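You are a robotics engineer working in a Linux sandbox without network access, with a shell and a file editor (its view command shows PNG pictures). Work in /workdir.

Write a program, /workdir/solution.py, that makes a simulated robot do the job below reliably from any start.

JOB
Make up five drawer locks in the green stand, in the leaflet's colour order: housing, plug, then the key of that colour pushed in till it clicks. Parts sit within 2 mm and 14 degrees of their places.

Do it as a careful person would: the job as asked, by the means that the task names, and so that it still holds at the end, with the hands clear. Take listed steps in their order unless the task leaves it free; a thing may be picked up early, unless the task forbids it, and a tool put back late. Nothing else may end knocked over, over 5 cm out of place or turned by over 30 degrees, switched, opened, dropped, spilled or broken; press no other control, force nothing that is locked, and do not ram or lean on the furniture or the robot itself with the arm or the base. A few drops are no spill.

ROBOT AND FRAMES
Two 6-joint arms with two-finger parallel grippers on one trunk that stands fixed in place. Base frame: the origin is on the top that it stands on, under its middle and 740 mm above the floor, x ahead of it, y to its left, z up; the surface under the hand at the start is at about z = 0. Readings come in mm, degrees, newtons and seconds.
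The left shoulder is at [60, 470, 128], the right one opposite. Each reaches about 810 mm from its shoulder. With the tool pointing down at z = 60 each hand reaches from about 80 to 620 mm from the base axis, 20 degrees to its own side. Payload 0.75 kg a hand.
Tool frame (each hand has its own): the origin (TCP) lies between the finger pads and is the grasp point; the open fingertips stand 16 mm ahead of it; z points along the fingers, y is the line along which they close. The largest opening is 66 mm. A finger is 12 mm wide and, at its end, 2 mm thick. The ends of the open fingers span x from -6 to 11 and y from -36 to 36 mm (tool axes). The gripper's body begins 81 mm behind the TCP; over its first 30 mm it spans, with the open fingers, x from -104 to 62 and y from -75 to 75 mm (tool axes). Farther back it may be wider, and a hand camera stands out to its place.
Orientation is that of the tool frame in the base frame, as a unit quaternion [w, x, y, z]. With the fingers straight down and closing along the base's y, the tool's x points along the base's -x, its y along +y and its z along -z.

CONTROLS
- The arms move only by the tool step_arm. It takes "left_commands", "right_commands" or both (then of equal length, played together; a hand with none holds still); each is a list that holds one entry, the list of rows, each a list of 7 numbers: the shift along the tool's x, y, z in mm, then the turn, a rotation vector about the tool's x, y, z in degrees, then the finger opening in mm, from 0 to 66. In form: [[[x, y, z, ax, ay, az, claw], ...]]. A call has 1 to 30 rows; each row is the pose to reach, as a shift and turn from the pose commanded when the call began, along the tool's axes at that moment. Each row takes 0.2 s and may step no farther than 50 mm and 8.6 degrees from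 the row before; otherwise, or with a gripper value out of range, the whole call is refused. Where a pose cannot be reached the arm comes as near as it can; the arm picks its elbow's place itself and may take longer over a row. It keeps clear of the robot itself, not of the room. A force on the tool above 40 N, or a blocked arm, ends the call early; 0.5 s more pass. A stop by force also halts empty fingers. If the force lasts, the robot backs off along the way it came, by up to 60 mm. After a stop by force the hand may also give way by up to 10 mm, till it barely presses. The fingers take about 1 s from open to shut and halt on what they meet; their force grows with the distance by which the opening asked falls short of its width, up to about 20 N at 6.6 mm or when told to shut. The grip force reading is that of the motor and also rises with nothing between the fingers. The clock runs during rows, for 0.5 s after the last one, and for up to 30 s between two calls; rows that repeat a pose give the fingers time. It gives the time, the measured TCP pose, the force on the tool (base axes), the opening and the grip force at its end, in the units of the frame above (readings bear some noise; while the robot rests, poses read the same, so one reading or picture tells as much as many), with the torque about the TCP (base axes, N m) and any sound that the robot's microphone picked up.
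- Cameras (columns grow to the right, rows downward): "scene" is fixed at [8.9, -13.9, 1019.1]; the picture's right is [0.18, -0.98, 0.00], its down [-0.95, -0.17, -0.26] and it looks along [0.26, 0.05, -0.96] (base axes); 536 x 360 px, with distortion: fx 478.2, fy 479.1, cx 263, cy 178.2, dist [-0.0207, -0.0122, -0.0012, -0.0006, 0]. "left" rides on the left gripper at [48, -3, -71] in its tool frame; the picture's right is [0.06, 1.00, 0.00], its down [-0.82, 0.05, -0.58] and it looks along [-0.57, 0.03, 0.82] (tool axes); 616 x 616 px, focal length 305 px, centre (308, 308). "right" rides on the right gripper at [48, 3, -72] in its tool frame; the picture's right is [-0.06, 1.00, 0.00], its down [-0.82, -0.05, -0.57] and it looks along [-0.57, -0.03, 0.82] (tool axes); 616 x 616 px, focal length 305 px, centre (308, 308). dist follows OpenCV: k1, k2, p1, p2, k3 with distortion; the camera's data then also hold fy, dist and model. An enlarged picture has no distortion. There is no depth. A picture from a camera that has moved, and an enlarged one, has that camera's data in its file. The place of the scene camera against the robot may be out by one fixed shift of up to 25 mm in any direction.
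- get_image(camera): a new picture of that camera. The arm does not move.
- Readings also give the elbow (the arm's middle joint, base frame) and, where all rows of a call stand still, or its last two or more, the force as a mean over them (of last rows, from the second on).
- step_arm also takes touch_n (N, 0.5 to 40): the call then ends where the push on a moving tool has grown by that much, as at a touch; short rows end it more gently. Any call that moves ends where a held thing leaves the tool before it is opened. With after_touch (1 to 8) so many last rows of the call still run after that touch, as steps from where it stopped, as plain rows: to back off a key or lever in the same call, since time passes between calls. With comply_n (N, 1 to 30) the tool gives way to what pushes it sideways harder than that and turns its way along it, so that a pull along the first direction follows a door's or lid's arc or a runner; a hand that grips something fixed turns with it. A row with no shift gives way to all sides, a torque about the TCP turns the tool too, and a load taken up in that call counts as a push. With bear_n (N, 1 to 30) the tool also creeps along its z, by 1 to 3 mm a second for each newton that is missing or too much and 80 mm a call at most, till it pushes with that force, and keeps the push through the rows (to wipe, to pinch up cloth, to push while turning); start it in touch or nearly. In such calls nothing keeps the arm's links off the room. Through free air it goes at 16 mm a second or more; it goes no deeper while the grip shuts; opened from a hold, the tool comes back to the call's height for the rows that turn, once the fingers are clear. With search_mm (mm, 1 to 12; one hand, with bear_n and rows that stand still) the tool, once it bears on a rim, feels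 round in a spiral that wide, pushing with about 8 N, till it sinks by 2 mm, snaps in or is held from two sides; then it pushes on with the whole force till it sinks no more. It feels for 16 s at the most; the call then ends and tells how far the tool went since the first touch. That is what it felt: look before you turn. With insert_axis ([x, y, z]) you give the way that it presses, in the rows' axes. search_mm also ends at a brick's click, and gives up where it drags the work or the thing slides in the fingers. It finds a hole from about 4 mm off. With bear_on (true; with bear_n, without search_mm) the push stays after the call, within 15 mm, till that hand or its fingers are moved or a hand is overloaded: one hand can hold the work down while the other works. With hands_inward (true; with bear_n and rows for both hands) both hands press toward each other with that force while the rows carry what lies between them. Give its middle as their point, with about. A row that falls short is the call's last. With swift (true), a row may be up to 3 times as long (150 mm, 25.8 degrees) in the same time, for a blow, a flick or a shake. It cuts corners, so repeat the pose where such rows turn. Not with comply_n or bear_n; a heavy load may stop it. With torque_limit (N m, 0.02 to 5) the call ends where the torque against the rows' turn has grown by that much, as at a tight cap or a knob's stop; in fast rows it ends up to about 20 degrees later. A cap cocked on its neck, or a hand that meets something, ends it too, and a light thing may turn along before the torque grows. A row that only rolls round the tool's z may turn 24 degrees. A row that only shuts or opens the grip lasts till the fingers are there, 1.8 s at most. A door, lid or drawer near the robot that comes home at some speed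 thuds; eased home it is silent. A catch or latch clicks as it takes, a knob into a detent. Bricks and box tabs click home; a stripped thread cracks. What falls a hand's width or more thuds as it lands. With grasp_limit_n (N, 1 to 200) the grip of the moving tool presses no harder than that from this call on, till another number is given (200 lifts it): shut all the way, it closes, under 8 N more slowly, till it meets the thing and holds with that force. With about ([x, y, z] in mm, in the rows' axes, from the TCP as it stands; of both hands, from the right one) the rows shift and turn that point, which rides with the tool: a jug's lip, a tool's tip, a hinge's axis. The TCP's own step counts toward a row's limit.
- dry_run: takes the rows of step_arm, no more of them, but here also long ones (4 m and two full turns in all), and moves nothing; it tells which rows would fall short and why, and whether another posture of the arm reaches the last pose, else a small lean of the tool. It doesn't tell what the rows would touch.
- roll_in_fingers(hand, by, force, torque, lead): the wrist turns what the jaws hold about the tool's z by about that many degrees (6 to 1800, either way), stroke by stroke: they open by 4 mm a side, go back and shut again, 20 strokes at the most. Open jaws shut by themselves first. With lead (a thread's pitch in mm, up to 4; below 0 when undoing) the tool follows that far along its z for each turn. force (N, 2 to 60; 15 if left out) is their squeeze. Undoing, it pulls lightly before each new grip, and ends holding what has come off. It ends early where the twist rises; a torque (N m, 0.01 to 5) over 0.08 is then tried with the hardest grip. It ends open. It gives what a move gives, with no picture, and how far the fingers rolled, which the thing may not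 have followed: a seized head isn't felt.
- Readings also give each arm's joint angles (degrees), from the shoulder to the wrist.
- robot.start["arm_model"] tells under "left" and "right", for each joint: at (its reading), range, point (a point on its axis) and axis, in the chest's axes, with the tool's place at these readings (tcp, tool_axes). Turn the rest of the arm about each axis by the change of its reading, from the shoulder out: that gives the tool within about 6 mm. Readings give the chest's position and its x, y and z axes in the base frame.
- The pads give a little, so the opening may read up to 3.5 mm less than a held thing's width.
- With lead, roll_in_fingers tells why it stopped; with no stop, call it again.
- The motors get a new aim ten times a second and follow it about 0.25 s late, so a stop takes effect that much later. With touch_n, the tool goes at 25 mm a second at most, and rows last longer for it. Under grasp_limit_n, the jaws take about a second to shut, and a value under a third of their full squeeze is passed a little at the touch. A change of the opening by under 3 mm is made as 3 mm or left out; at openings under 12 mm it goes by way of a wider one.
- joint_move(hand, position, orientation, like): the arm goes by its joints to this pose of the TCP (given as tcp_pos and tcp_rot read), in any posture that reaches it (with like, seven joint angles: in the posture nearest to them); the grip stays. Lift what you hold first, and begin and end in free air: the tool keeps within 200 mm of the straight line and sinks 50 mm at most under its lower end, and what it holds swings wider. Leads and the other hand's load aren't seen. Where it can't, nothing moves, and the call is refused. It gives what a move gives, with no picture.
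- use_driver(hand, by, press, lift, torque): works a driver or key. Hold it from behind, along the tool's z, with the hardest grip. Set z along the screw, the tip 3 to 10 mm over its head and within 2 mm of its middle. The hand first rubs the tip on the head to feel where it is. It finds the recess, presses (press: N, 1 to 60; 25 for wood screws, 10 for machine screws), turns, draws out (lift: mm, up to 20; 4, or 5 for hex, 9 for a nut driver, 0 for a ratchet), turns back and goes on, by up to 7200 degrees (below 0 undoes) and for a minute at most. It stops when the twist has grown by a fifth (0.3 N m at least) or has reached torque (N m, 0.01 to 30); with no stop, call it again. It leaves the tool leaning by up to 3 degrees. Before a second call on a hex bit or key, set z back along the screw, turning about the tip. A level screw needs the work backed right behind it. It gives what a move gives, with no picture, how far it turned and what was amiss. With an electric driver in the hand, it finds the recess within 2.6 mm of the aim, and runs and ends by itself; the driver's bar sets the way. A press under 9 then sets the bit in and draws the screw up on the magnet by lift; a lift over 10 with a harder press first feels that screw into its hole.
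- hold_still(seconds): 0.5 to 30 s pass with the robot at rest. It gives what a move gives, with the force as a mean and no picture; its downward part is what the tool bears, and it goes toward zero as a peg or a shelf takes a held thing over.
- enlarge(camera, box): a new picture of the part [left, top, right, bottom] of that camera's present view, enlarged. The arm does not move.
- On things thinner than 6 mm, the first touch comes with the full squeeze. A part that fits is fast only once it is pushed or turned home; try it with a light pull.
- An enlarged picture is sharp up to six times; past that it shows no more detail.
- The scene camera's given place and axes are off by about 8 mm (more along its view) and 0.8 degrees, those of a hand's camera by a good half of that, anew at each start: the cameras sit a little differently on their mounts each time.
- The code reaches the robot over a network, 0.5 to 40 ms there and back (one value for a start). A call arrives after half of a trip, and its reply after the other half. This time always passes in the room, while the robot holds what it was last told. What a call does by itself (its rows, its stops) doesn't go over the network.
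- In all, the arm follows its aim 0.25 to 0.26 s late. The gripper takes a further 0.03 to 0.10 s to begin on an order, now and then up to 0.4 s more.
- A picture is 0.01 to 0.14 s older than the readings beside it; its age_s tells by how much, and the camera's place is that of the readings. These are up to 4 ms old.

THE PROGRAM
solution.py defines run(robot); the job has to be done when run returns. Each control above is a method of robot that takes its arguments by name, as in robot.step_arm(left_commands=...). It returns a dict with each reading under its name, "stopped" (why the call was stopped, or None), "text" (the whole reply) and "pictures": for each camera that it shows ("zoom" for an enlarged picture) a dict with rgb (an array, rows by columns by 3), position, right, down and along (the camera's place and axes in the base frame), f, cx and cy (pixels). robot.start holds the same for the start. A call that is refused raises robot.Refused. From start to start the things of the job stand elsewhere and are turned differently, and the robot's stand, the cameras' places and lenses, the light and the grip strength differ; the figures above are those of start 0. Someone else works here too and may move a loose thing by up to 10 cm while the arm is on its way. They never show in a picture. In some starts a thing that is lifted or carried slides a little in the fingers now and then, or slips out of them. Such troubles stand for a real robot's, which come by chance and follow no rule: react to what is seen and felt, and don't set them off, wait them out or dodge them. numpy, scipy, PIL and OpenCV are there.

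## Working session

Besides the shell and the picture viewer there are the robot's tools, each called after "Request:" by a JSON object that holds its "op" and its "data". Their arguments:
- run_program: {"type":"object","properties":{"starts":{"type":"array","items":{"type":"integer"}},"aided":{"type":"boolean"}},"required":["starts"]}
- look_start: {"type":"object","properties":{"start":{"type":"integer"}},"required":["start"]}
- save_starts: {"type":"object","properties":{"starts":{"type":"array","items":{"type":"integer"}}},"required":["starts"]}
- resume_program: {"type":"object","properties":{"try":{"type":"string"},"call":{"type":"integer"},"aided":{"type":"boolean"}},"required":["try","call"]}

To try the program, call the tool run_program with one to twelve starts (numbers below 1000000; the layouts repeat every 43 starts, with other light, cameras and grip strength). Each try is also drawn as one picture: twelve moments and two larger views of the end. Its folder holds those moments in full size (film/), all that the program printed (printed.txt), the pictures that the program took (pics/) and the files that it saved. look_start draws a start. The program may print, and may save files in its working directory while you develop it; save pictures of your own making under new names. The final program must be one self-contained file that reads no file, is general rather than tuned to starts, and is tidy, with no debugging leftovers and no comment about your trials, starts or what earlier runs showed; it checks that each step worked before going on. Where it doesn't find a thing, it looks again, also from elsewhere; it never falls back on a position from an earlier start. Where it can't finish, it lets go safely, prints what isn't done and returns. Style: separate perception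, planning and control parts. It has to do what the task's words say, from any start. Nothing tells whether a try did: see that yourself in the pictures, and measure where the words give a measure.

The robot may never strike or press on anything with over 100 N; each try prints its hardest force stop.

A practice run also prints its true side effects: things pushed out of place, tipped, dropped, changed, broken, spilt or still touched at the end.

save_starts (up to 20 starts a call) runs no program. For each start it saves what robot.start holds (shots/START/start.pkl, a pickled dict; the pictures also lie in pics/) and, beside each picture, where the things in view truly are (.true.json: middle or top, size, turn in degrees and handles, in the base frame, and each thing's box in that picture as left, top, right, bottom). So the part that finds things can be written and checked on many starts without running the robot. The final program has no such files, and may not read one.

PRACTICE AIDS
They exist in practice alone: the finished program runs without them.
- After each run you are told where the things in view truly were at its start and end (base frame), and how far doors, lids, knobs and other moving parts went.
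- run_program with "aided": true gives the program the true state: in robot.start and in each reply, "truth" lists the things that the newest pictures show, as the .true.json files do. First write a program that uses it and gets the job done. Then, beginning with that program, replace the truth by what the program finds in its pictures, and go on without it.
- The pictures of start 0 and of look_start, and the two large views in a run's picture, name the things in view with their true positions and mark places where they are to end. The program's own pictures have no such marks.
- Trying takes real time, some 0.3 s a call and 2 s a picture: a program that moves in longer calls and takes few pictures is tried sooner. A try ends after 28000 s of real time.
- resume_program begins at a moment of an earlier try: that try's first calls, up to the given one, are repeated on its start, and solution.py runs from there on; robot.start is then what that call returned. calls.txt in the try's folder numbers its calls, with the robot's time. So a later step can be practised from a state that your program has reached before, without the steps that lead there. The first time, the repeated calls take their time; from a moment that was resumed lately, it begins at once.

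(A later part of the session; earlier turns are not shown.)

```bash
cd /workdir && ls && wc -l dev/src/*
```

```text
dev
pics
runs
shots
solution.py
start0
view
   146 dev/src/00_head.py
    65 dev/src/10_shapes.py
   290 dev/src/20_vision.py
   201 dev/src/25_models.py
   157 dev/src/27_kinds.py
   109 dev/src/30_calib.py
   397 dev/src/35_find.py
   101 dev/src/40_kin.py
   228 dev/src/45_plan.py
   213 dev/src/50_arm.py
   237 dev/src/60_scout.py
   369 dev/src/70_job.py
  2513 total
```

```bash
cd /workdir && cat dev/src/45_plan*
```

```text
# ---------------------------------------------------------------- planning: grasps, places and routes

HOVER, PULL = 40.0, 45.0
# What it costs to set a part down and take it anew, and to lay it aside however it may come to lie.
REGRASP_COST, ASIDE_COST = 50.0, 330.0


def grasps_of(kind):
    """Poses of the tool in a part's frame: the fingers close across its axis and may lean about that line."""
    grasps, spins = [], about(EZ, np.arange(0, 360.0, 180 if kind is KEY else 15))
    for depth, leans in kind.holds.items():
        R = spins[:, None] @ DOWN @ about(EY, np.union1d(leans, np.negative(leans)))
        grasps.append(Pose(-depth * EZ, R) * Pose(-PADS))
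    return Pose.join(grasps)


def clear_of_floor(opening, tools, floor):
    """How far tools must rise for their fingertips to clear a floor."""
    tips = np.vstack([finger_points(FINGER_CORNERS[:4], opening, side) for side in (1, -1)])
    return np.maximum(floor + 1.2 - tools(tips)[..., 2].min(-1), 0)


def hold_costs(arm, opening, tools, floor, solids, most_rise):
    """What it costs an arm to have its tool at each of these poses round a part; infinite where it can't be done."""
    lean, roll = slant(-tools.R[..., 2]), np.abs(tools.R[..., 2, 1])
    costs = np.where((lean < 59) & (roll < 0.3), 0.2 * lean + 3 * (lean / 40) ** 4 + 40 * roll, np.inf)
    usable = np.isfinite(costs)
    tools = tools[usable]
    rise = clear_of_floor(opening, tools, floor)
    tools = tools.shifted(rise[:, None] * EZ)
    codes = np.round(np.c_[tools.p, 50 * tools.R.reshape(-1, 9)] + 0.123) @ np.exp(np.arange(12))
    _, first, same = np.unique(codes, return_index=True, return_inverse=True)
    tools = tools[first]
    q = arm.chain.reach(tools)
    extra = arm.chain.strain(q) + 0.3 * arm.chain.strain(arm.chain.reach(tools.shifted(EZ * (HOVER + 5))))
    extra += np.where(rise[first] < most_rise, rise[first], np.inf)
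    reached = np.isfinite(extra)
    gaps = arm_clearance(arm.chain, q[reached], hand_spheres(opening), solids, 8.0, table=-3.0)
    extra[reached] += np.where(gaps > -2, 45 * (1 - gaps / 8.0) ** 2 + 80 * np.maximum(0.8 - gaps, 0), np.inf)
    folded = np.isfinite(extra) & (q[:, 2] > FOLDED)
    gaps = arm_clearance(arm.chain, q[folded] - arm.offset, hand_spheres(WIDE), [arm.berth], 20.0, table=-50.0)
    extra[folded] += np.where(gaps > -12, 40 * (1 - gaps / 20.0) ** 2, np.inf)
    costs[usable] += extra[same]
    return costs


def squared_up(pose, across):
    """A round part's pose, rolled about its own axis till its y is as near as can be to a direction."""
    return pose * upright(0, 0, 0, angle_about(EZ, EY, pose.R.T @ across))


def free_spots(solids, count=26):
    """Places on the table, spread over its middle, with room round them; and that room."""
    spots = level_grid(np.arange(100, 431, 10.0), np.arange(-260, 301, 10.0))
    column = spots[:, None] + np.array([5.0, 30.0, 60.0])[:, None] * EZ
    room = clearance(column, np.zeros(3), solids, 75)
    liking, chosen = np.where(room > 33, room - 0.12 * np.abs(spots[:, 1]) - 0.05 * np.abs(spots[:, 0] - 230), -np.inf), []
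    while len(chosen) < count and np.isfinite(liking.max()):
        chosen.append(liking.argmax())
        liking[np.linalg.norm(spots - spots[chosen[-1]], axis=1) < 55] = -np.inf
    return spots[chosen], room[chosen]


class Plan:
    """The cheapest way of one part to its seat: directly, or set down and taken anew on the way."""

    def __init__(self, world, arms, part, lock):
        self.world, self.arms, self.part, self.kind = world, arms, part, part.kind
        self.solids = world.solids(without=part)
        self.grasps = grasps_of(self.kind)
        self.seats = world.stand * lock.seat(self.kind) * upright(0, 0, 0, np.array([0.0, 180.0]))
        self.to_seat = np.array([self.seat_costs(arm, self.grasps).min(0) for arm in arms])
        self.rests = self.onward = self.to_rest = None

    def seat_costs(self, arm, grasps):
        """Costs of each grasp at the seat; one is dear if the camera would look along the part and not see its tip."""
        tools = self.seats[:, None] * grasps
        lean = slant(-tools.R[..., 2])
        costs = hold_costs(arm, self.kind.opening, tools, self.kind.rim(self.seats[0]), self.solids, 10.0)
        costs += 45 * np.exp(-(slant(unit(grasps(arm.eye.pose.p) - grasps(PADS))) / 14) ** 2)
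        if self.kind is KEY:
            return costs
        return costs + np.where(lean < 37, 0.4 * lean, np.inf) + 6 * np.abs(tools.R[..., 1] @ self.world.stand.R[:, 1])

    def can_seat(self, arm, held):
        return np.isfinite(self.seat_costs(arm, Pose.join([held.inv()]))).any()

    def table_costs(self, arm, tools, floor=0.0):
        """Costs of tool poses round the part where it rests on a floor."""
        return hold_costs(arm, self.kind.opening, tools, floor, self.solids, 7.0 if self.kind is KEY else 4.0)

    def weigh_rests(self):
        """Finds poses on the table at which the part could wait, and what the way on from each would cost."""
        shapes = [] if self.kind is KEY else self.kind.rests["standing"][:1]
        if self.kind is KEY or not self.part.standing:
            shapes += [self.kind.rests["lying"][0] * upright(0, 0, 0, roll) for roll in (0, 180)]
        spots, room = free_spots(self.solids)
        places = Pose(spots[:, None], about(EZ, np.arange(0, 360.0, 30)))
        self.rests = Pose.join([places * shape for shape in shapes])
        toll = REGRASP_COST + np.tile(np.repeat(0.4 * (75 - room), 12), len(shapes)) + 0.2 * slant(self.rests.R[..., 2])
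        table = np.stack([self.table_costs(arm, self.rests[:, None] * self.grasps) for arm in self.arms], 1)
        seatable = ((self.rests.R[:, 2, 2] > 0.9) | (self.kind is KEY))[:, None, None]
        self.to_rest = np.full(self.to_seat.shape, np.inf)
        for _ in range(3):
            exits = np.where(seatable, np.minimum(self.to_seat, self.to_rest), self.to_rest)
            self.onward = toll + (table + exits).min((1, 2), initial=np.inf)
            self.to_rest = (table + self.onward[:, None, None]).min(0, initial=np.inf)

    def hidden_share(self, arm, tools):
        """How much of the part other things hide from a hand's camera, hovering over each of these poses."""
        marks = self.part.pose(np.outer([0] if self.part.standing else [0, 0.5, 1], self.kind.tip))[:, None]
        eyes, steps = tools.shifted(HOVER * EZ)(arm.eye.pose.p).reshape(-1, 1, 1, 3), np.arange(12.0, 70, 8)
        rays = marks + steps[:, None] * unit(eyes - marks)
        solids = self.world.solids(self.part, filled=False)
        gaps = clearance(rays.reshape(-1, len(steps), 3), np.full(len(steps), 3.0), solids, 1.0)
        return (gaps < 0).reshape(*tools.p.shape[:-1], -1).mean(-1)

    def leanings(self, tools, near=None, loyalty=0.0, shunned=()):
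        """Each arm's costs for a poor view from over these poses, for turns that have failed, and for leaving its posture."""
        def likeness(R, spread):
            return np.exp(-(np.linalg.norm(tools.R - R, axis=(-2, -1)) / spread) ** 2)

        costs = [75 * self.hidden_share(arm, tools) - loyalty * (arm is near) * likeness(arm.pose.R, 0.25) for arm in self.arms]
        return np.array(costs) + 25 * sum(likeness(R, 0.6) for R in shunned)

    def pick(self, *wishes):
        """Cost, arm and tool pose of the best grasp."""
        pose = self.part.pose
        if self.kind is not KEY and abs(pose.R[2, 2]) < 0.5:
            pose = squared_up(pose, np.cross(EZ, pose.R[:, 2]))
        aside = np.array([0.0, -2.7, 2.7])[:, None]
        tools, floor = pose * self.grasps * Pose(aside[..., None] * EX), pose(self.kind.hull())[:, 2].min()
        floor = floor if floor > 3 else 0.0
        costs = np.array([self.table_costs(arm, tools, floor) for arm in self.arms])
        costs += 4 * np.abs(aside) + self.leanings(tools, *wishes)
        to_seat = (self.to_seat if self.part.standing or self.kind is KEY else self.to_seat + np.inf)[:, None]
        if self.rests is None and (costs + to_seat).min() > costs.min() + REGRASP_COST:
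            self.weigh_rests()
        costs += to_seat if self.rests is None else np.minimum(to_seat, self.to_rest[:, None]).clip(max=ASIDE_COST)
        k, *best = np.unravel_index(costs.argmin(), costs.shape)
        tool = tools[tuple(best)]
        return costs.min(), self.arms[k], tool.shifted(EZ * clear_of_floor(self.kind.opening, tool, floor))

    def drag(self, *wishes):
        """Cost, arm, tool pose and pull for sliding the part to more room, with the shut fingertips pressed on it."""
        kind, pose = self.kind, self.part.pose
        hull, pulls = pose(kind.hull()), PULL * ring(1, 0, 16)[:, :3]
        ways = hull + (np.linspace(0, 1, 7)[:, None, None] * pulls).reshape(-1, 1, 3)
        gaps = clearance(ways, np.zeros(len(hull)), self.solids, 30.0).reshape(7, -1)
        inward = pulls @ unit(self.world.stand.p - pose.p) / PULL
        gains = np.where(gaps.min(0) > min(gaps[0, 0], 2) - 1, gaps[-1] - gaps[0] + 3 * inward, -np.inf)
        best = np.argsort(-gains)[:5]
        shares = np.array([0.0] if self.part.standing else [0.22, 0.55, 0.85] if kind is KEY else [0.5, 0.25, 0.75])
        spots = pose(np.outer(shares, kind.tip)) + (hull[:, 2].max() - max(pose.p[2], pose(kind.tip)[2])) * EZ
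        leans = np.array([0.0, 20, -20, 35, -35, 50, -50])
        R = about(EZ, np.arange(0, 360.0, 15))[:, None] @ DOWN @ about(EY, leans)
        tools = Pose(spots[:, None, None], R) * Pose(np.outer(4.9 * np.sign(leans), EX) - FINGERTIP)
        steps = (np.linspace(0, 1, 3)[:, None, None] * pulls[best])[:, :, None, None, None]
        costs = np.array([hold_costs(arm, 0.0, tools.shifted(steps), 0.0, self.solids, 4.0).max(0) for arm in self.arms])
        costs += self.leanings(tools, *wishes)[:, None] + 20 * np.arange(len(shares))[:, None, None]
        costs -= 4 * gains[best, None, None, None]
        k, pull, *tool = np.unravel_index(costs.argmin(), costs.shape)
        return costs.min(), self.arms[k], tools[tuple(tool)], pulls[best[pull]]

    def stand_off(self, tool):
        """A small level shift that keeps the open fingers farther from what stands near while they go down or up."""
        shifts = np.vstack([0 * EX, 2.5 * ring(1, 0, 8)[:, :3]])
        spheres = hand_spheres(self.kind.opening)
        gaps = clearance(tool.shifted(shifts + 3 * EZ)(spheres[:, :3]), spheres[:, 3], self.solids, 4.0)
        return shifts[np.argmax(gaps - 0.2 * np.linalg.norm(shifts, axis=1) - 0.15 * np.abs(shifts @ tool.R[:, 1]))]

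    def place(self, arm, held):
        """For a part held thus in the tool frame: its goal, whether that is its seat, and the held pose to use."""
        costs = self.seat_costs(arm, Pose.join([held.inv()]))[:, 0]
        options = [(costs.min(), self.seats[costs.argmin()], True, held)]
        if self.rests is None and costs.min() > REGRASP_COST + 15:
            self.weigh_rests()
        if self.rests is not None and len(self.rests):
            level = held if self.kind is KEY else squared_up(held, EY)
            standing = self.rests.R[:, 2, 2] > 0.9
            for chosen, pose in ((standing, held), (~standing, level)):
                if chosen.any():
                    rests = self.rests[chosen]
                    costs = self.table_costs(arm, rests * pose.inv()) + np.minimum(self.onward[chosen], 1e3)
                    options.append((costs.min(), rests[costs.argmin()], False, pose))
        return min(options, key=lambda option: option[0])


def vantage(arms, target, distance, solids, yaw=0.0, side=None, above=25.0):
    """Arm and joint angles from which a hand camera has a point in the clear band over its fingers.

    The line of sight is as near as can be to straight down, or to the direction side; the hand's yaw near the one given.
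    """
    wanted = -EZ if side is None else unit(side)
    leans = level_grid(*[np.array([-40, -28, -18, -9, 0, 9, 18, 28, 40.0])] * 2)
    yaws = np.arange(-180, 180.0, 20)
    costs = (0.7 * np.linalg.norm(leans, axis=1)[:, None] + 0.2 * np.abs(yaws)).ravel()
    options = []
    for arm in arms:
        sight = arm.eye.pose.R @ about(EX, above) @ EZ
        aimed = Rotation.align_vectors([wanted, about(EZ, yaw) @ EY], [sight, EY], [1e3, 1])[0].as_matrix()
        R = (turn(leans)[:, None] @ about(wanted, yaws) @ aimed).reshape(-1, 3, 3)
        q = arm.chain.reach(Pose(target, R) * Pose(-arm.eye.pose.p - distance * sight))
        total = costs + 0.5 * arm.chain.strain(q)
        best = [k for k in np.argsort(total)[:300] if np.isfinite(total[k])]
        free = arm_clearance(arm.chain, q[best], hand_spheres(WIDE), solids, 30.0) > 25
        options += [(total[k], arm, q[k]) for k in np.array(best, int)[free][:1]]
    return min(options, key=lambda option: option[0])[1:] if options else (None, None)


def route(chain, start, end, spheres, solids):
    """Joint angles along a way between two postures, arched as little as keeps it clear."""
    t = np.linspace(0, 1, 41)[:, None]
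    best = -np.inf, None
    for back, up in ((0, 0), (3, 2), (6, 4), (12, 0), (10, 8), (20, 0), (16, 14), (30, -10), (30, 10), (45, -10)):
        path = start + t * (end - start) + np.sin(np.pi * t).clip(0) ** 0.6 * [0, -back, -up, 0, back + up, 0]
        path[1:-1] = np.clip(path[1:-1], chain.low + 4 + 8 * np.eye(6)[2], chain.high - 4)
        gaps = arm_clearance(chain, path, spheres, solids, 25.0)
        gone = np.r_[0, np.linalg.norm(np.diff(chain.pose(path).p, axis=0), axis=1).cumsum()]
        spare = (gaps - np.minimum(22, np.minimum(gaps[0] + 0.2 * gone, gaps[-1] + 0.2 * (gone[-1] - gone)))).min()
        if spare > best[0]:
            best = spare, path
        if spare > -2:
            break
    best[0] > -2 or note(tight=best[0], start=start, end=end)  #DBG
    return best[1]
```

```bash
cd /workdir && cat dev/src/70_job*
```

```text
# ---------------------------------------------------------------- control: handling the parts

# Shifts in mm, along the stand and across it, by which each new try at a hole differs from the measured place.
PECKS = [(0, 0), (0, 0), (0.45, 0), (-0.45, 0), (0, 0.6), (0, -0.6), (0.8, 0), (-0.8, 0), (0.4, 0.9), (-0.4, -0.9)]


class Carry:
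    """One trip of one part: to its seat if the grasp allows that, else to a place where it can be taken better."""

    def __init__(self, scout, part, lock, shunned):
        self.scout, self.world, self.failures = scout, scout.world, len(shunned)
        self.part, self.kind, self.lock, self.shunned = part, part.kind, lock, shunned
        self.arm = self.plan = self.held = None
        self.entered, self.whereabouts = False, part.middle

    def run(self):
        """Makes the trip; after a setback the hand is left empty and clear."""
        try:
            tool, pull = self.hover()
            if pull is not None:
                self.drag(tool, pull)
            elif tool is not None:
                self.take(tool)
                self.deliver()
        except SETBACKS:
            self.abandon()
            raise

    def decide(self, looks):
        """Arm and tool pose for a grasp; where none fits, or only an awkward one that has failed, for a drag with its pull."""
        self.plan = Plan(self.world, self.scout.arms, self.part, self.lock)
        wishes = self.arm, 12.0 * looks, self.shunned
        cost, arm, tool = self.plan.pick(*wishes)
        note(pick=tool, cost=cost, side=arm.side, part=self.part.pose, kind=self.kind.name)  #DBG
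        if looks and not self.part.lock and (np.isinf(cost) or cost > 300 and self.failures > 1):
            drag_cost, *drag = self.plan.drag(*wishes)
            note(drag=drag[1], cost=drag_cost, side=drag[0].side, pull=drag[2])  #DBG
            if np.isfinite(drag_cost):
                return drag
        return (arm, tool, None) if np.isfinite(cost) else (None, None, None)

    def hover(self):
        """Brings a hand over the part and settles on a tool pose and a pull, in the light of what it sees from there."""
        for looks in range(6):
            arm, tool, pull = self.decide(looks) if looks or self.part.support > FIRM_SUPPORT else (None, None, None)
            if arm is None:
                if looks:
                    break
                self.arm = self.scout.view_from(self.part.middle, 150)
                if self.arm is None:
                    break
            elif arm is self.arm and np.abs(tool.shifted(HOVER * EZ).minus(arm.pose)).max() < 22:
                if arm.reaches(tool.shifted(-2 * EZ)):
                    return tool, pull
                note(barred=tool)  #DBG
                arm.widen_berth()
                self.shunned.append(tool.R)
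                continue
            try:
                if arm is not None:
                    self.arm = arm
                    self.scout.use(arm)
                    arm.swing(arm.chain.reach(tool.shifted(HOVER * EZ)), self.world.solids(), claw=self.kind.opening)
                self.part = self.scout.inspect(self.arm, self.part)
            except Mishap:
                self.shunned.append(self.arm.pose.R if tool is None else tool.R)
                raise
            if self.part is None:
                return None, None
        raise Mishap(f"no grasp fits a {self.kind.name}")

    def drag(self, tool, pull):
        """Presses the shut fingertips on the part and slides it along the table."""
        arm = self.arm
        self.shunned.append(tool.R)
        arm.grip(0)
        arm.go(Pose(arm.pose.p, tool.R), tool.shifted(22 * EZ))
        arm.creep(tool.shifted(-12 * EZ), 3.0, 4.0, FINGERTIP)
        note(pressed=arm.pose.minus(tool), force=arm.force)  #DBG
        if arm.pose.p[2] > tool.p[2] + 6:
            raise Mishap(f"the way down to a {self.kind.name} is blocked")
        start = arm.pose
        for share in np.linspace(0.25, 1, 4):
            rise = arm.pose.p[2] - start.p[2] - 1.5 * (arm.force[2] < 7)
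            arm.go(start.shifted(share * pull + rise * EZ), step=4, pressing=True)
            note(dragged=arm.pose.minus(start), force=arm.force)  #DBG
            if np.linalg.norm(arm.force) > HARDEST_PUSH:
                break
        self.part.pose = self.part.pose.shifted((arm.pose.p - start.p) * [1, 1, 0])
        self.shunned.clear()
        self.lift_clear()

    def take(self, tool):
        """Comes down round the part, with a last look on the way, grips it and lifts it; a key half in its lock stays there."""
        arm, part, kind = self.arm, self.part, self.kind
        aside = self.plan.stand_off(tool)
        arm.go(Pose(arm.pose.p, tool.R), tool.shifted(aside + 30 * EZ), claw=kind.opening)
        if not arm.creep(tool.shifted(aside + 14 * EZ), 8, 6, FINGERTIP):
            raise Mishap(f"the way down to a {kind.name} is blocked")
        pads, seated = part.pose.inv()(tool(PADS)), bool(part.lock) or (kind is KEY and part.standing)
        fit = locate(arm.look(part.middle, 70), kind, part.pose, (1.2, 1.5, 2, 4), seated)
        note(second=fit.pose, shift=fit.pose(pads) - part.pose(pads), score=fit.score, count=fit.count)  #DBG
        if fit.score < 0.3:
            raise Mishap(f"a {kind.name} is no longer where it was seen")
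        tool = tool.shifted(np.clip(fit.pose(pads) - part.pose(pads), [-5, -5, -2.5], [5, 5, 2.5]))
        self.shunned.append(tool.R)
        arm.settle(tool.shifted(aside), 1.5)
        arm.creep(tool.shifted(aside + 0.3 * EZ), 4, 5, FINGERTIP)
        if arm.pose.p[2] > tool.p[2] + 4:
            raise Mishap(f"the way down to a {kind.name} is blocked")
        arm.relax()
        arm.settle(tool, 0.9)
        self.held = arm.pose.inv() * fit.pose
        note(grasp=arm.pose.minus(tool))  #DBG
        arm.grip(0)
        self.held = self.held.shifted(-self.held(pads)[1] * EY)
        if not kind.width - 9 < arm.width < kind.width + 4:
            raise Mishap(f"the fingers missed a {kind.name}")
        self.world.parts.remove(part)
        height = (self.world.stand.inv() * fit.pose).p[2]
        self.entered = kind is KEY and bool(part.lock) and height < kind.seat + kind.entry - kind.lead
        if not self.entered:
            clear = arm.pose if kind is KEY else arm.pose.shifted(aside)
            arm.go(clear.shifted(6 * EZ), clear.shifted(25 * EZ), step=8)
            arm.rise(22)

    def look_at_held(self, centre=None, size=80):
        """Measures the part's pose in the fingers anew; gives the picture, with the part blanked out."""
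        arm = self.arm
        view = arm.look((arm.pose * self.held)(self.kind.middle) if centre is None else centre, size)
        held = find_held(view, arm.pose, self.kind, self.held)
        if held is None:
            raise Mishap(f"the {self.kind.name} in the hand isn't clear to see")
        self.held = held
        view.hide((arm.pose * held)(self.kind.hull(1.5)))
        return view

    def bring(self, goal, height):
        """Carries the part to a height over a pose."""
        load = np.array([(*self.held(z * EZ), radius)
                         for radius, top, bottom in self.kind.drums for z in np.linspace(top, bottom, 3)])
        self.arm.swing(self.arm.chain.reach((goal * self.held.inv()).shifted(height * EZ)), self.plan.solids, load)

    def deliver(self):
        """Takes the held part to its seat or to a rest; plans anew whenever it has slid in the fingers."""
        if self.entered:
            return self.drive_home(self.world.stand * self.lock.seat(self.kind))
        with suppress(Mishap):
            self.look_at_held()
        for _ in range(4):
            cost, goal, is_seat, planned = self.plan.place(self.arm, self.held)
            note(place=goal, cost=cost, is_seat=is_seat)  #DBG
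            if not np.isfinite(cost):
                break
            before = self.held
            goal = goal * planned.inv() * before
            self.bring(goal, self.kind.entry + 22 if is_seat else 30)
            seat = self.measure(goal) if is_seat else self.look_at_held()
            if self.has_slid(before):
                continue
            if not is_seat:
                return self.set_down(goal)
            seat = self.insert(seat)
            if seat is not None:
                return self.drive_home(seat)
        raise Mishap(f"the {self.kind.name} sits badly in the fingers")

    def has_slid(self, before):
        return np.abs(self.held.minus(before)).max() > 6

    def set_down(self, goal):
        """Lowers the part till it rests on the table, and lets go."""
        arm, tool = self.arm, goal * self.held.inv()
        arm.go(tool.shifted(18 * EZ), tool.shifted(7 * EZ), step=8)
        arm.creep(tool.shifted(-4 * EZ), 2.0, 2.5)
        note(down=arm.pose.minus(tool))  #DBG
        if arm.pose.p[2] > tool.p[2] + 5:
            raise Mishap(f"something is in the way of the {self.kind.name}")
        self.part.pose, self.part.lock = (arm.pose * self.held).shifted((tool.p[2] - arm.pose.p[2]) * EZ), None
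        self.world.parts.append(self.part)
        self.shunned.clear()
        self.let_go()

    def let_go(self):
        if self.arm.holding:
            self.arm.relax()
            self.arm.grip(max(self.kind.opening, self.arm.width + OPENING_MARGIN))
        self.lift_clear()

    def lift_clear(self):
        self.arm.go(self.arm.pose.shifted(14 * EZ), step=7)
        self.arm.rise(HOVER - 12)

    def measure(self, seat):
        """Measures the part and the stand in one picture; gives the seat, turned like the one given."""
        tip = (self.arm.pose * self.held)(self.kind.tip)
        view = self.look_at_held((tip + seat(-self.kind.seat * EZ)) / 2 + 5 * EZ, 135)
        measured = self.scout.see_stand(view) * self.lock.seat(self.kind)
        return measured * upright(0, 0, 0, 180 * (measured.R[:, 0] @ seat.R[:, 0] < 0))

    def depth_in(self, seat):
        """How far the part's tip is below the rim of its lock."""
        return self.kind.rim(seat) - (self.arm.pose * self.held)(self.kind.tip)[2]

    def tool_for(self, seat, depth):
        """The tool's pose with the part's tip so deep in its lock; a tilt too small to matter is left as it is."""
        goal, now = seat.shifted((self.kind.entry - depth) * EZ), self.arm.pose * self.held
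        if np.abs(goal.minus(now)[3:]).max() > 1.2:
            return goal * self.held.inv()
        return self.arm.pose.shifted(goal(self.kind.tip) - now(self.kind.tip))

    def insert(self, seat):
        """Feels for the hole with light pecks, measuring anew before each.

        Gives the seat once the part has entered, or None if it has turned so far in the fingers that it must be taken anew.
        """
        arm, kind, before = self.arm, self.kind, self.held
        for dither in PECKS:
            arm.go(self.tool_for(seat, min(self.depth_in(seat), -15)), step=7)
            arm.creep(self.tool_for(seat, -7), 4.0, 3.0, self.held(kind.tip))
            seat = self.measure(seat)
            if self.has_slid(before) and not self.plan.can_seat(arm, self.held):
                arm.rise(20)
                return None
            tool, tip = self.tool_for(seat.shifted(self.world.stand.R @ [*dither, 0]), kind.lead + 1), self.held(kind.tip)
            arm.settle(tool, 1.5, tip)
            arm.creep(tool, 2.0, 6.0 if kind is KEY else 3.0, tip)
            note(peck=-arm.miss(tool, tip), depth=self.depth_in(seat), kind=kind.name)  #DBG
            self.entered = self.depth_in(seat) > kind.lead - 1 and (kind is not KEY or arm.creep(tool.shifted(-7 * EZ), 6.0, 12))
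            if self.entered:
                return seat
            arm.go(arm.pose.shifted((self.depth_in(seat) + 17) * EZ), step=7)
        raise Mishap(f"the {kind.name} doesn't go into the {self.lock.colour} lock")

    def drive_home(self, seat):
        """Takes a part that has entered its lock the rest of the way: a key till it clicks, the others till they can drop in."""
        arm, kind = self.arm, self.kind
        tool = arm.pose.shifted((seat.p - (arm.pose * self.held).p)[2] * EZ)
        if kind is KEY:
            arm.clicked = False
            arm.creep(tool.shifted(5 * EZ), 6.0, 12, until=lambda: arm.clicked)
            arm.creep(tool.shifted(-7 * EZ), 2.5, 24, until=lambda: arm.clicked)
            self.lock.clicked, self.lock.pushes = self.lock.clicked or arm.clicked, self.lock.pushes + 1
        else:
            arm.creep(tool.shifted((clear_of_floor(kind.opening, tool, kind.rim(seat)) + 0.3) * EZ), 4.0, 5)
        note(driven=arm.pose.minus(tool))  #DBG
        self.let_go()
        self.scout.judge(arm.look(seat.p, 135), self.lock, kind)

    def abandon(self):
        """Lets go where it does no harm, and lifts the hand clear."""
        arm = self.arm
        if arm is None:
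            return
        if arm.holding and not self.entered and self.part not in self.world.parts:
            with suppress(*SETBACKS):
                self.lay_aside()
        self.whereabouts = self.part.middle if self.held is None else arm.pose.p
        if arm.pose.p[2] < 130 or arm.holding:
            self.let_go()

    def lay_aside(self):
        """Lowers what the hand holds onto a free place of the table, however it sits in the fingers."""
        arm = self.arm
        arm.rise(25)
        spots, room = free_spots(self.plan.solids)
        part = arm.pose * self.held
        goals = part.shifted(spots - [*part(self.kind.middle)[:2], part(self.kind.hull())[:, 2].min()])
        tools = goals * self.held.inv()
        costs = arm.chain.strain(arm.chain.reach(tools.shifted(30 * EZ))) - room
        costs += 0.1 * np.linalg.norm(tools.p - arm.pose.p, axis=1)
        costs += 100 * ~np.isfinite(hold_costs(arm, self.kind.opening, tools, 0.0, self.plan.solids, 20.0))
        tool = tools[costs.argmin()]
        self.bring(goals[costs.argmin()], 30)
        arm.creep(tool.shifted(-EZ * np.clip(tool(FINGERTIP)[2] - 3, 0, 15)), 4.0, 3)


# ---------------------------------------------------------------- control: the job

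TRIES, MOST_SETBACKS, MOST_SURVEYS = 10, 40, 10


class Job:
    """The whole job, step by step, with a limit on how often things are tried again."""

    def __init__(self, robot):
        self.scout = Scout(robot)
        self.world = self.scout.world
        self.setbacks, self.troubles = 0, []

    def work(self):
        """Learns how things stand, then fits all housings, all plugs and all keys; a second round takes up what is left."""
        for step in (self.scout.calibrate, self.scout.study_leaflet):
            if not any(self.attempt(step) for _ in range(3)):
                return
        while self.scout.surveys < 3 and not self.world.all_found():
            self.attempt(self.scout.survey)
        for _ in range(2):
            for stage, kind in enumerate(KINDS):
                for lock in self.world.locks:
                    if len(lock.parts) == stage:
                        self.fit(kind, lock)

    def attempt(self, step, *arguments):
        """Tells whether a step went through."""
        try:
            step(*arguments)
        except SETBACKS as setback:
            self.setbacks += 1
            print(setback)
            note(mishap=str(setback))  #DBG
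            isinstance(setback, Mishap) or __import__("traceback").print_exc()  #DBG
            return False
        return True

    def choose(self, kind, lock):
        """The part for a lock: the one stuck in it, else the one of its colour, or the housing that has given least trouble."""
        def liking(part):
            troubles = sum(np.linalg.norm(part.middle - place) < 15 for place in self.troubles)
            return bool(part.lock), part.support > FIRM_SUPPORT, -troubles, part.middle[1]

        return max((part for part in self.world.parts if part.kind is kind and part.lock in (None, lock)
                    and (kind is HOUSING or part.colour == lock.colour)), key=liking, default=None)

    def fit(self, kind, lock):
        """Gets one part home, by as many trips as that takes; tries at a doubtful find take turns with searches."""
        shunned, part, searches = [], None, cycle((self.scout.survey, self.scout.look_under))
        for count in range(TRIES):
            if kind in lock.parts or self.setbacks > MOST_SETBACKS:
                return
            part = part if part in self.world.parts else self.choose(kind, lock)
            if part is not None and (part.support > FIRM_SUPPORT or count % 2 == 0):
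                carry = Carry(self.scout, part, lock, shunned)
                part = carry.part if self.attempt(carry.run) else self.recover(carry)
            elif self.scout.surveys < MOST_SURVEYS:
                self.attempt(next(searches))
                part = None

    def recover(self, carry):
        """Looks at how things stand after a trip that went wrong."""
        scout, lock = self.scout, carry.lock
        self.troubles.append(carry.part.middle)
        if scout.stand_lost:
            self.attempt(scout.find_stand_again)
        if carry.part.lock or np.linalg.norm((carry.whereabouts - scout.stand(lock.seat(carry.kind).p))[:2]) < 60:
            self.attempt(scout.check, lock, carry.kind)
        if carry.kind not in lock.parts and not any(part.lock is lock for part in self.world.parts):
            self.attempt(scout.look_round, carry.whereabouts)

    def undone(self):
        if not self.world.locks:
            return ["all five locks"]
        return [f"the {kind.name} of the {lock.colour} lock"
                for lock in self.world.locks for kind in KINDS if kind not in lock.parts]

    def leave(self):
        for arm in self.scout.arms:
            self.attempt(self.scout.park, arm)
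        print("Not done: " + ", ".join(self.undone()) if self.undone() else "All five locks are made up.")


def run(robot):
    job = Job(robot)
    try:
        job.work()
    finally:
        job.leave()
```

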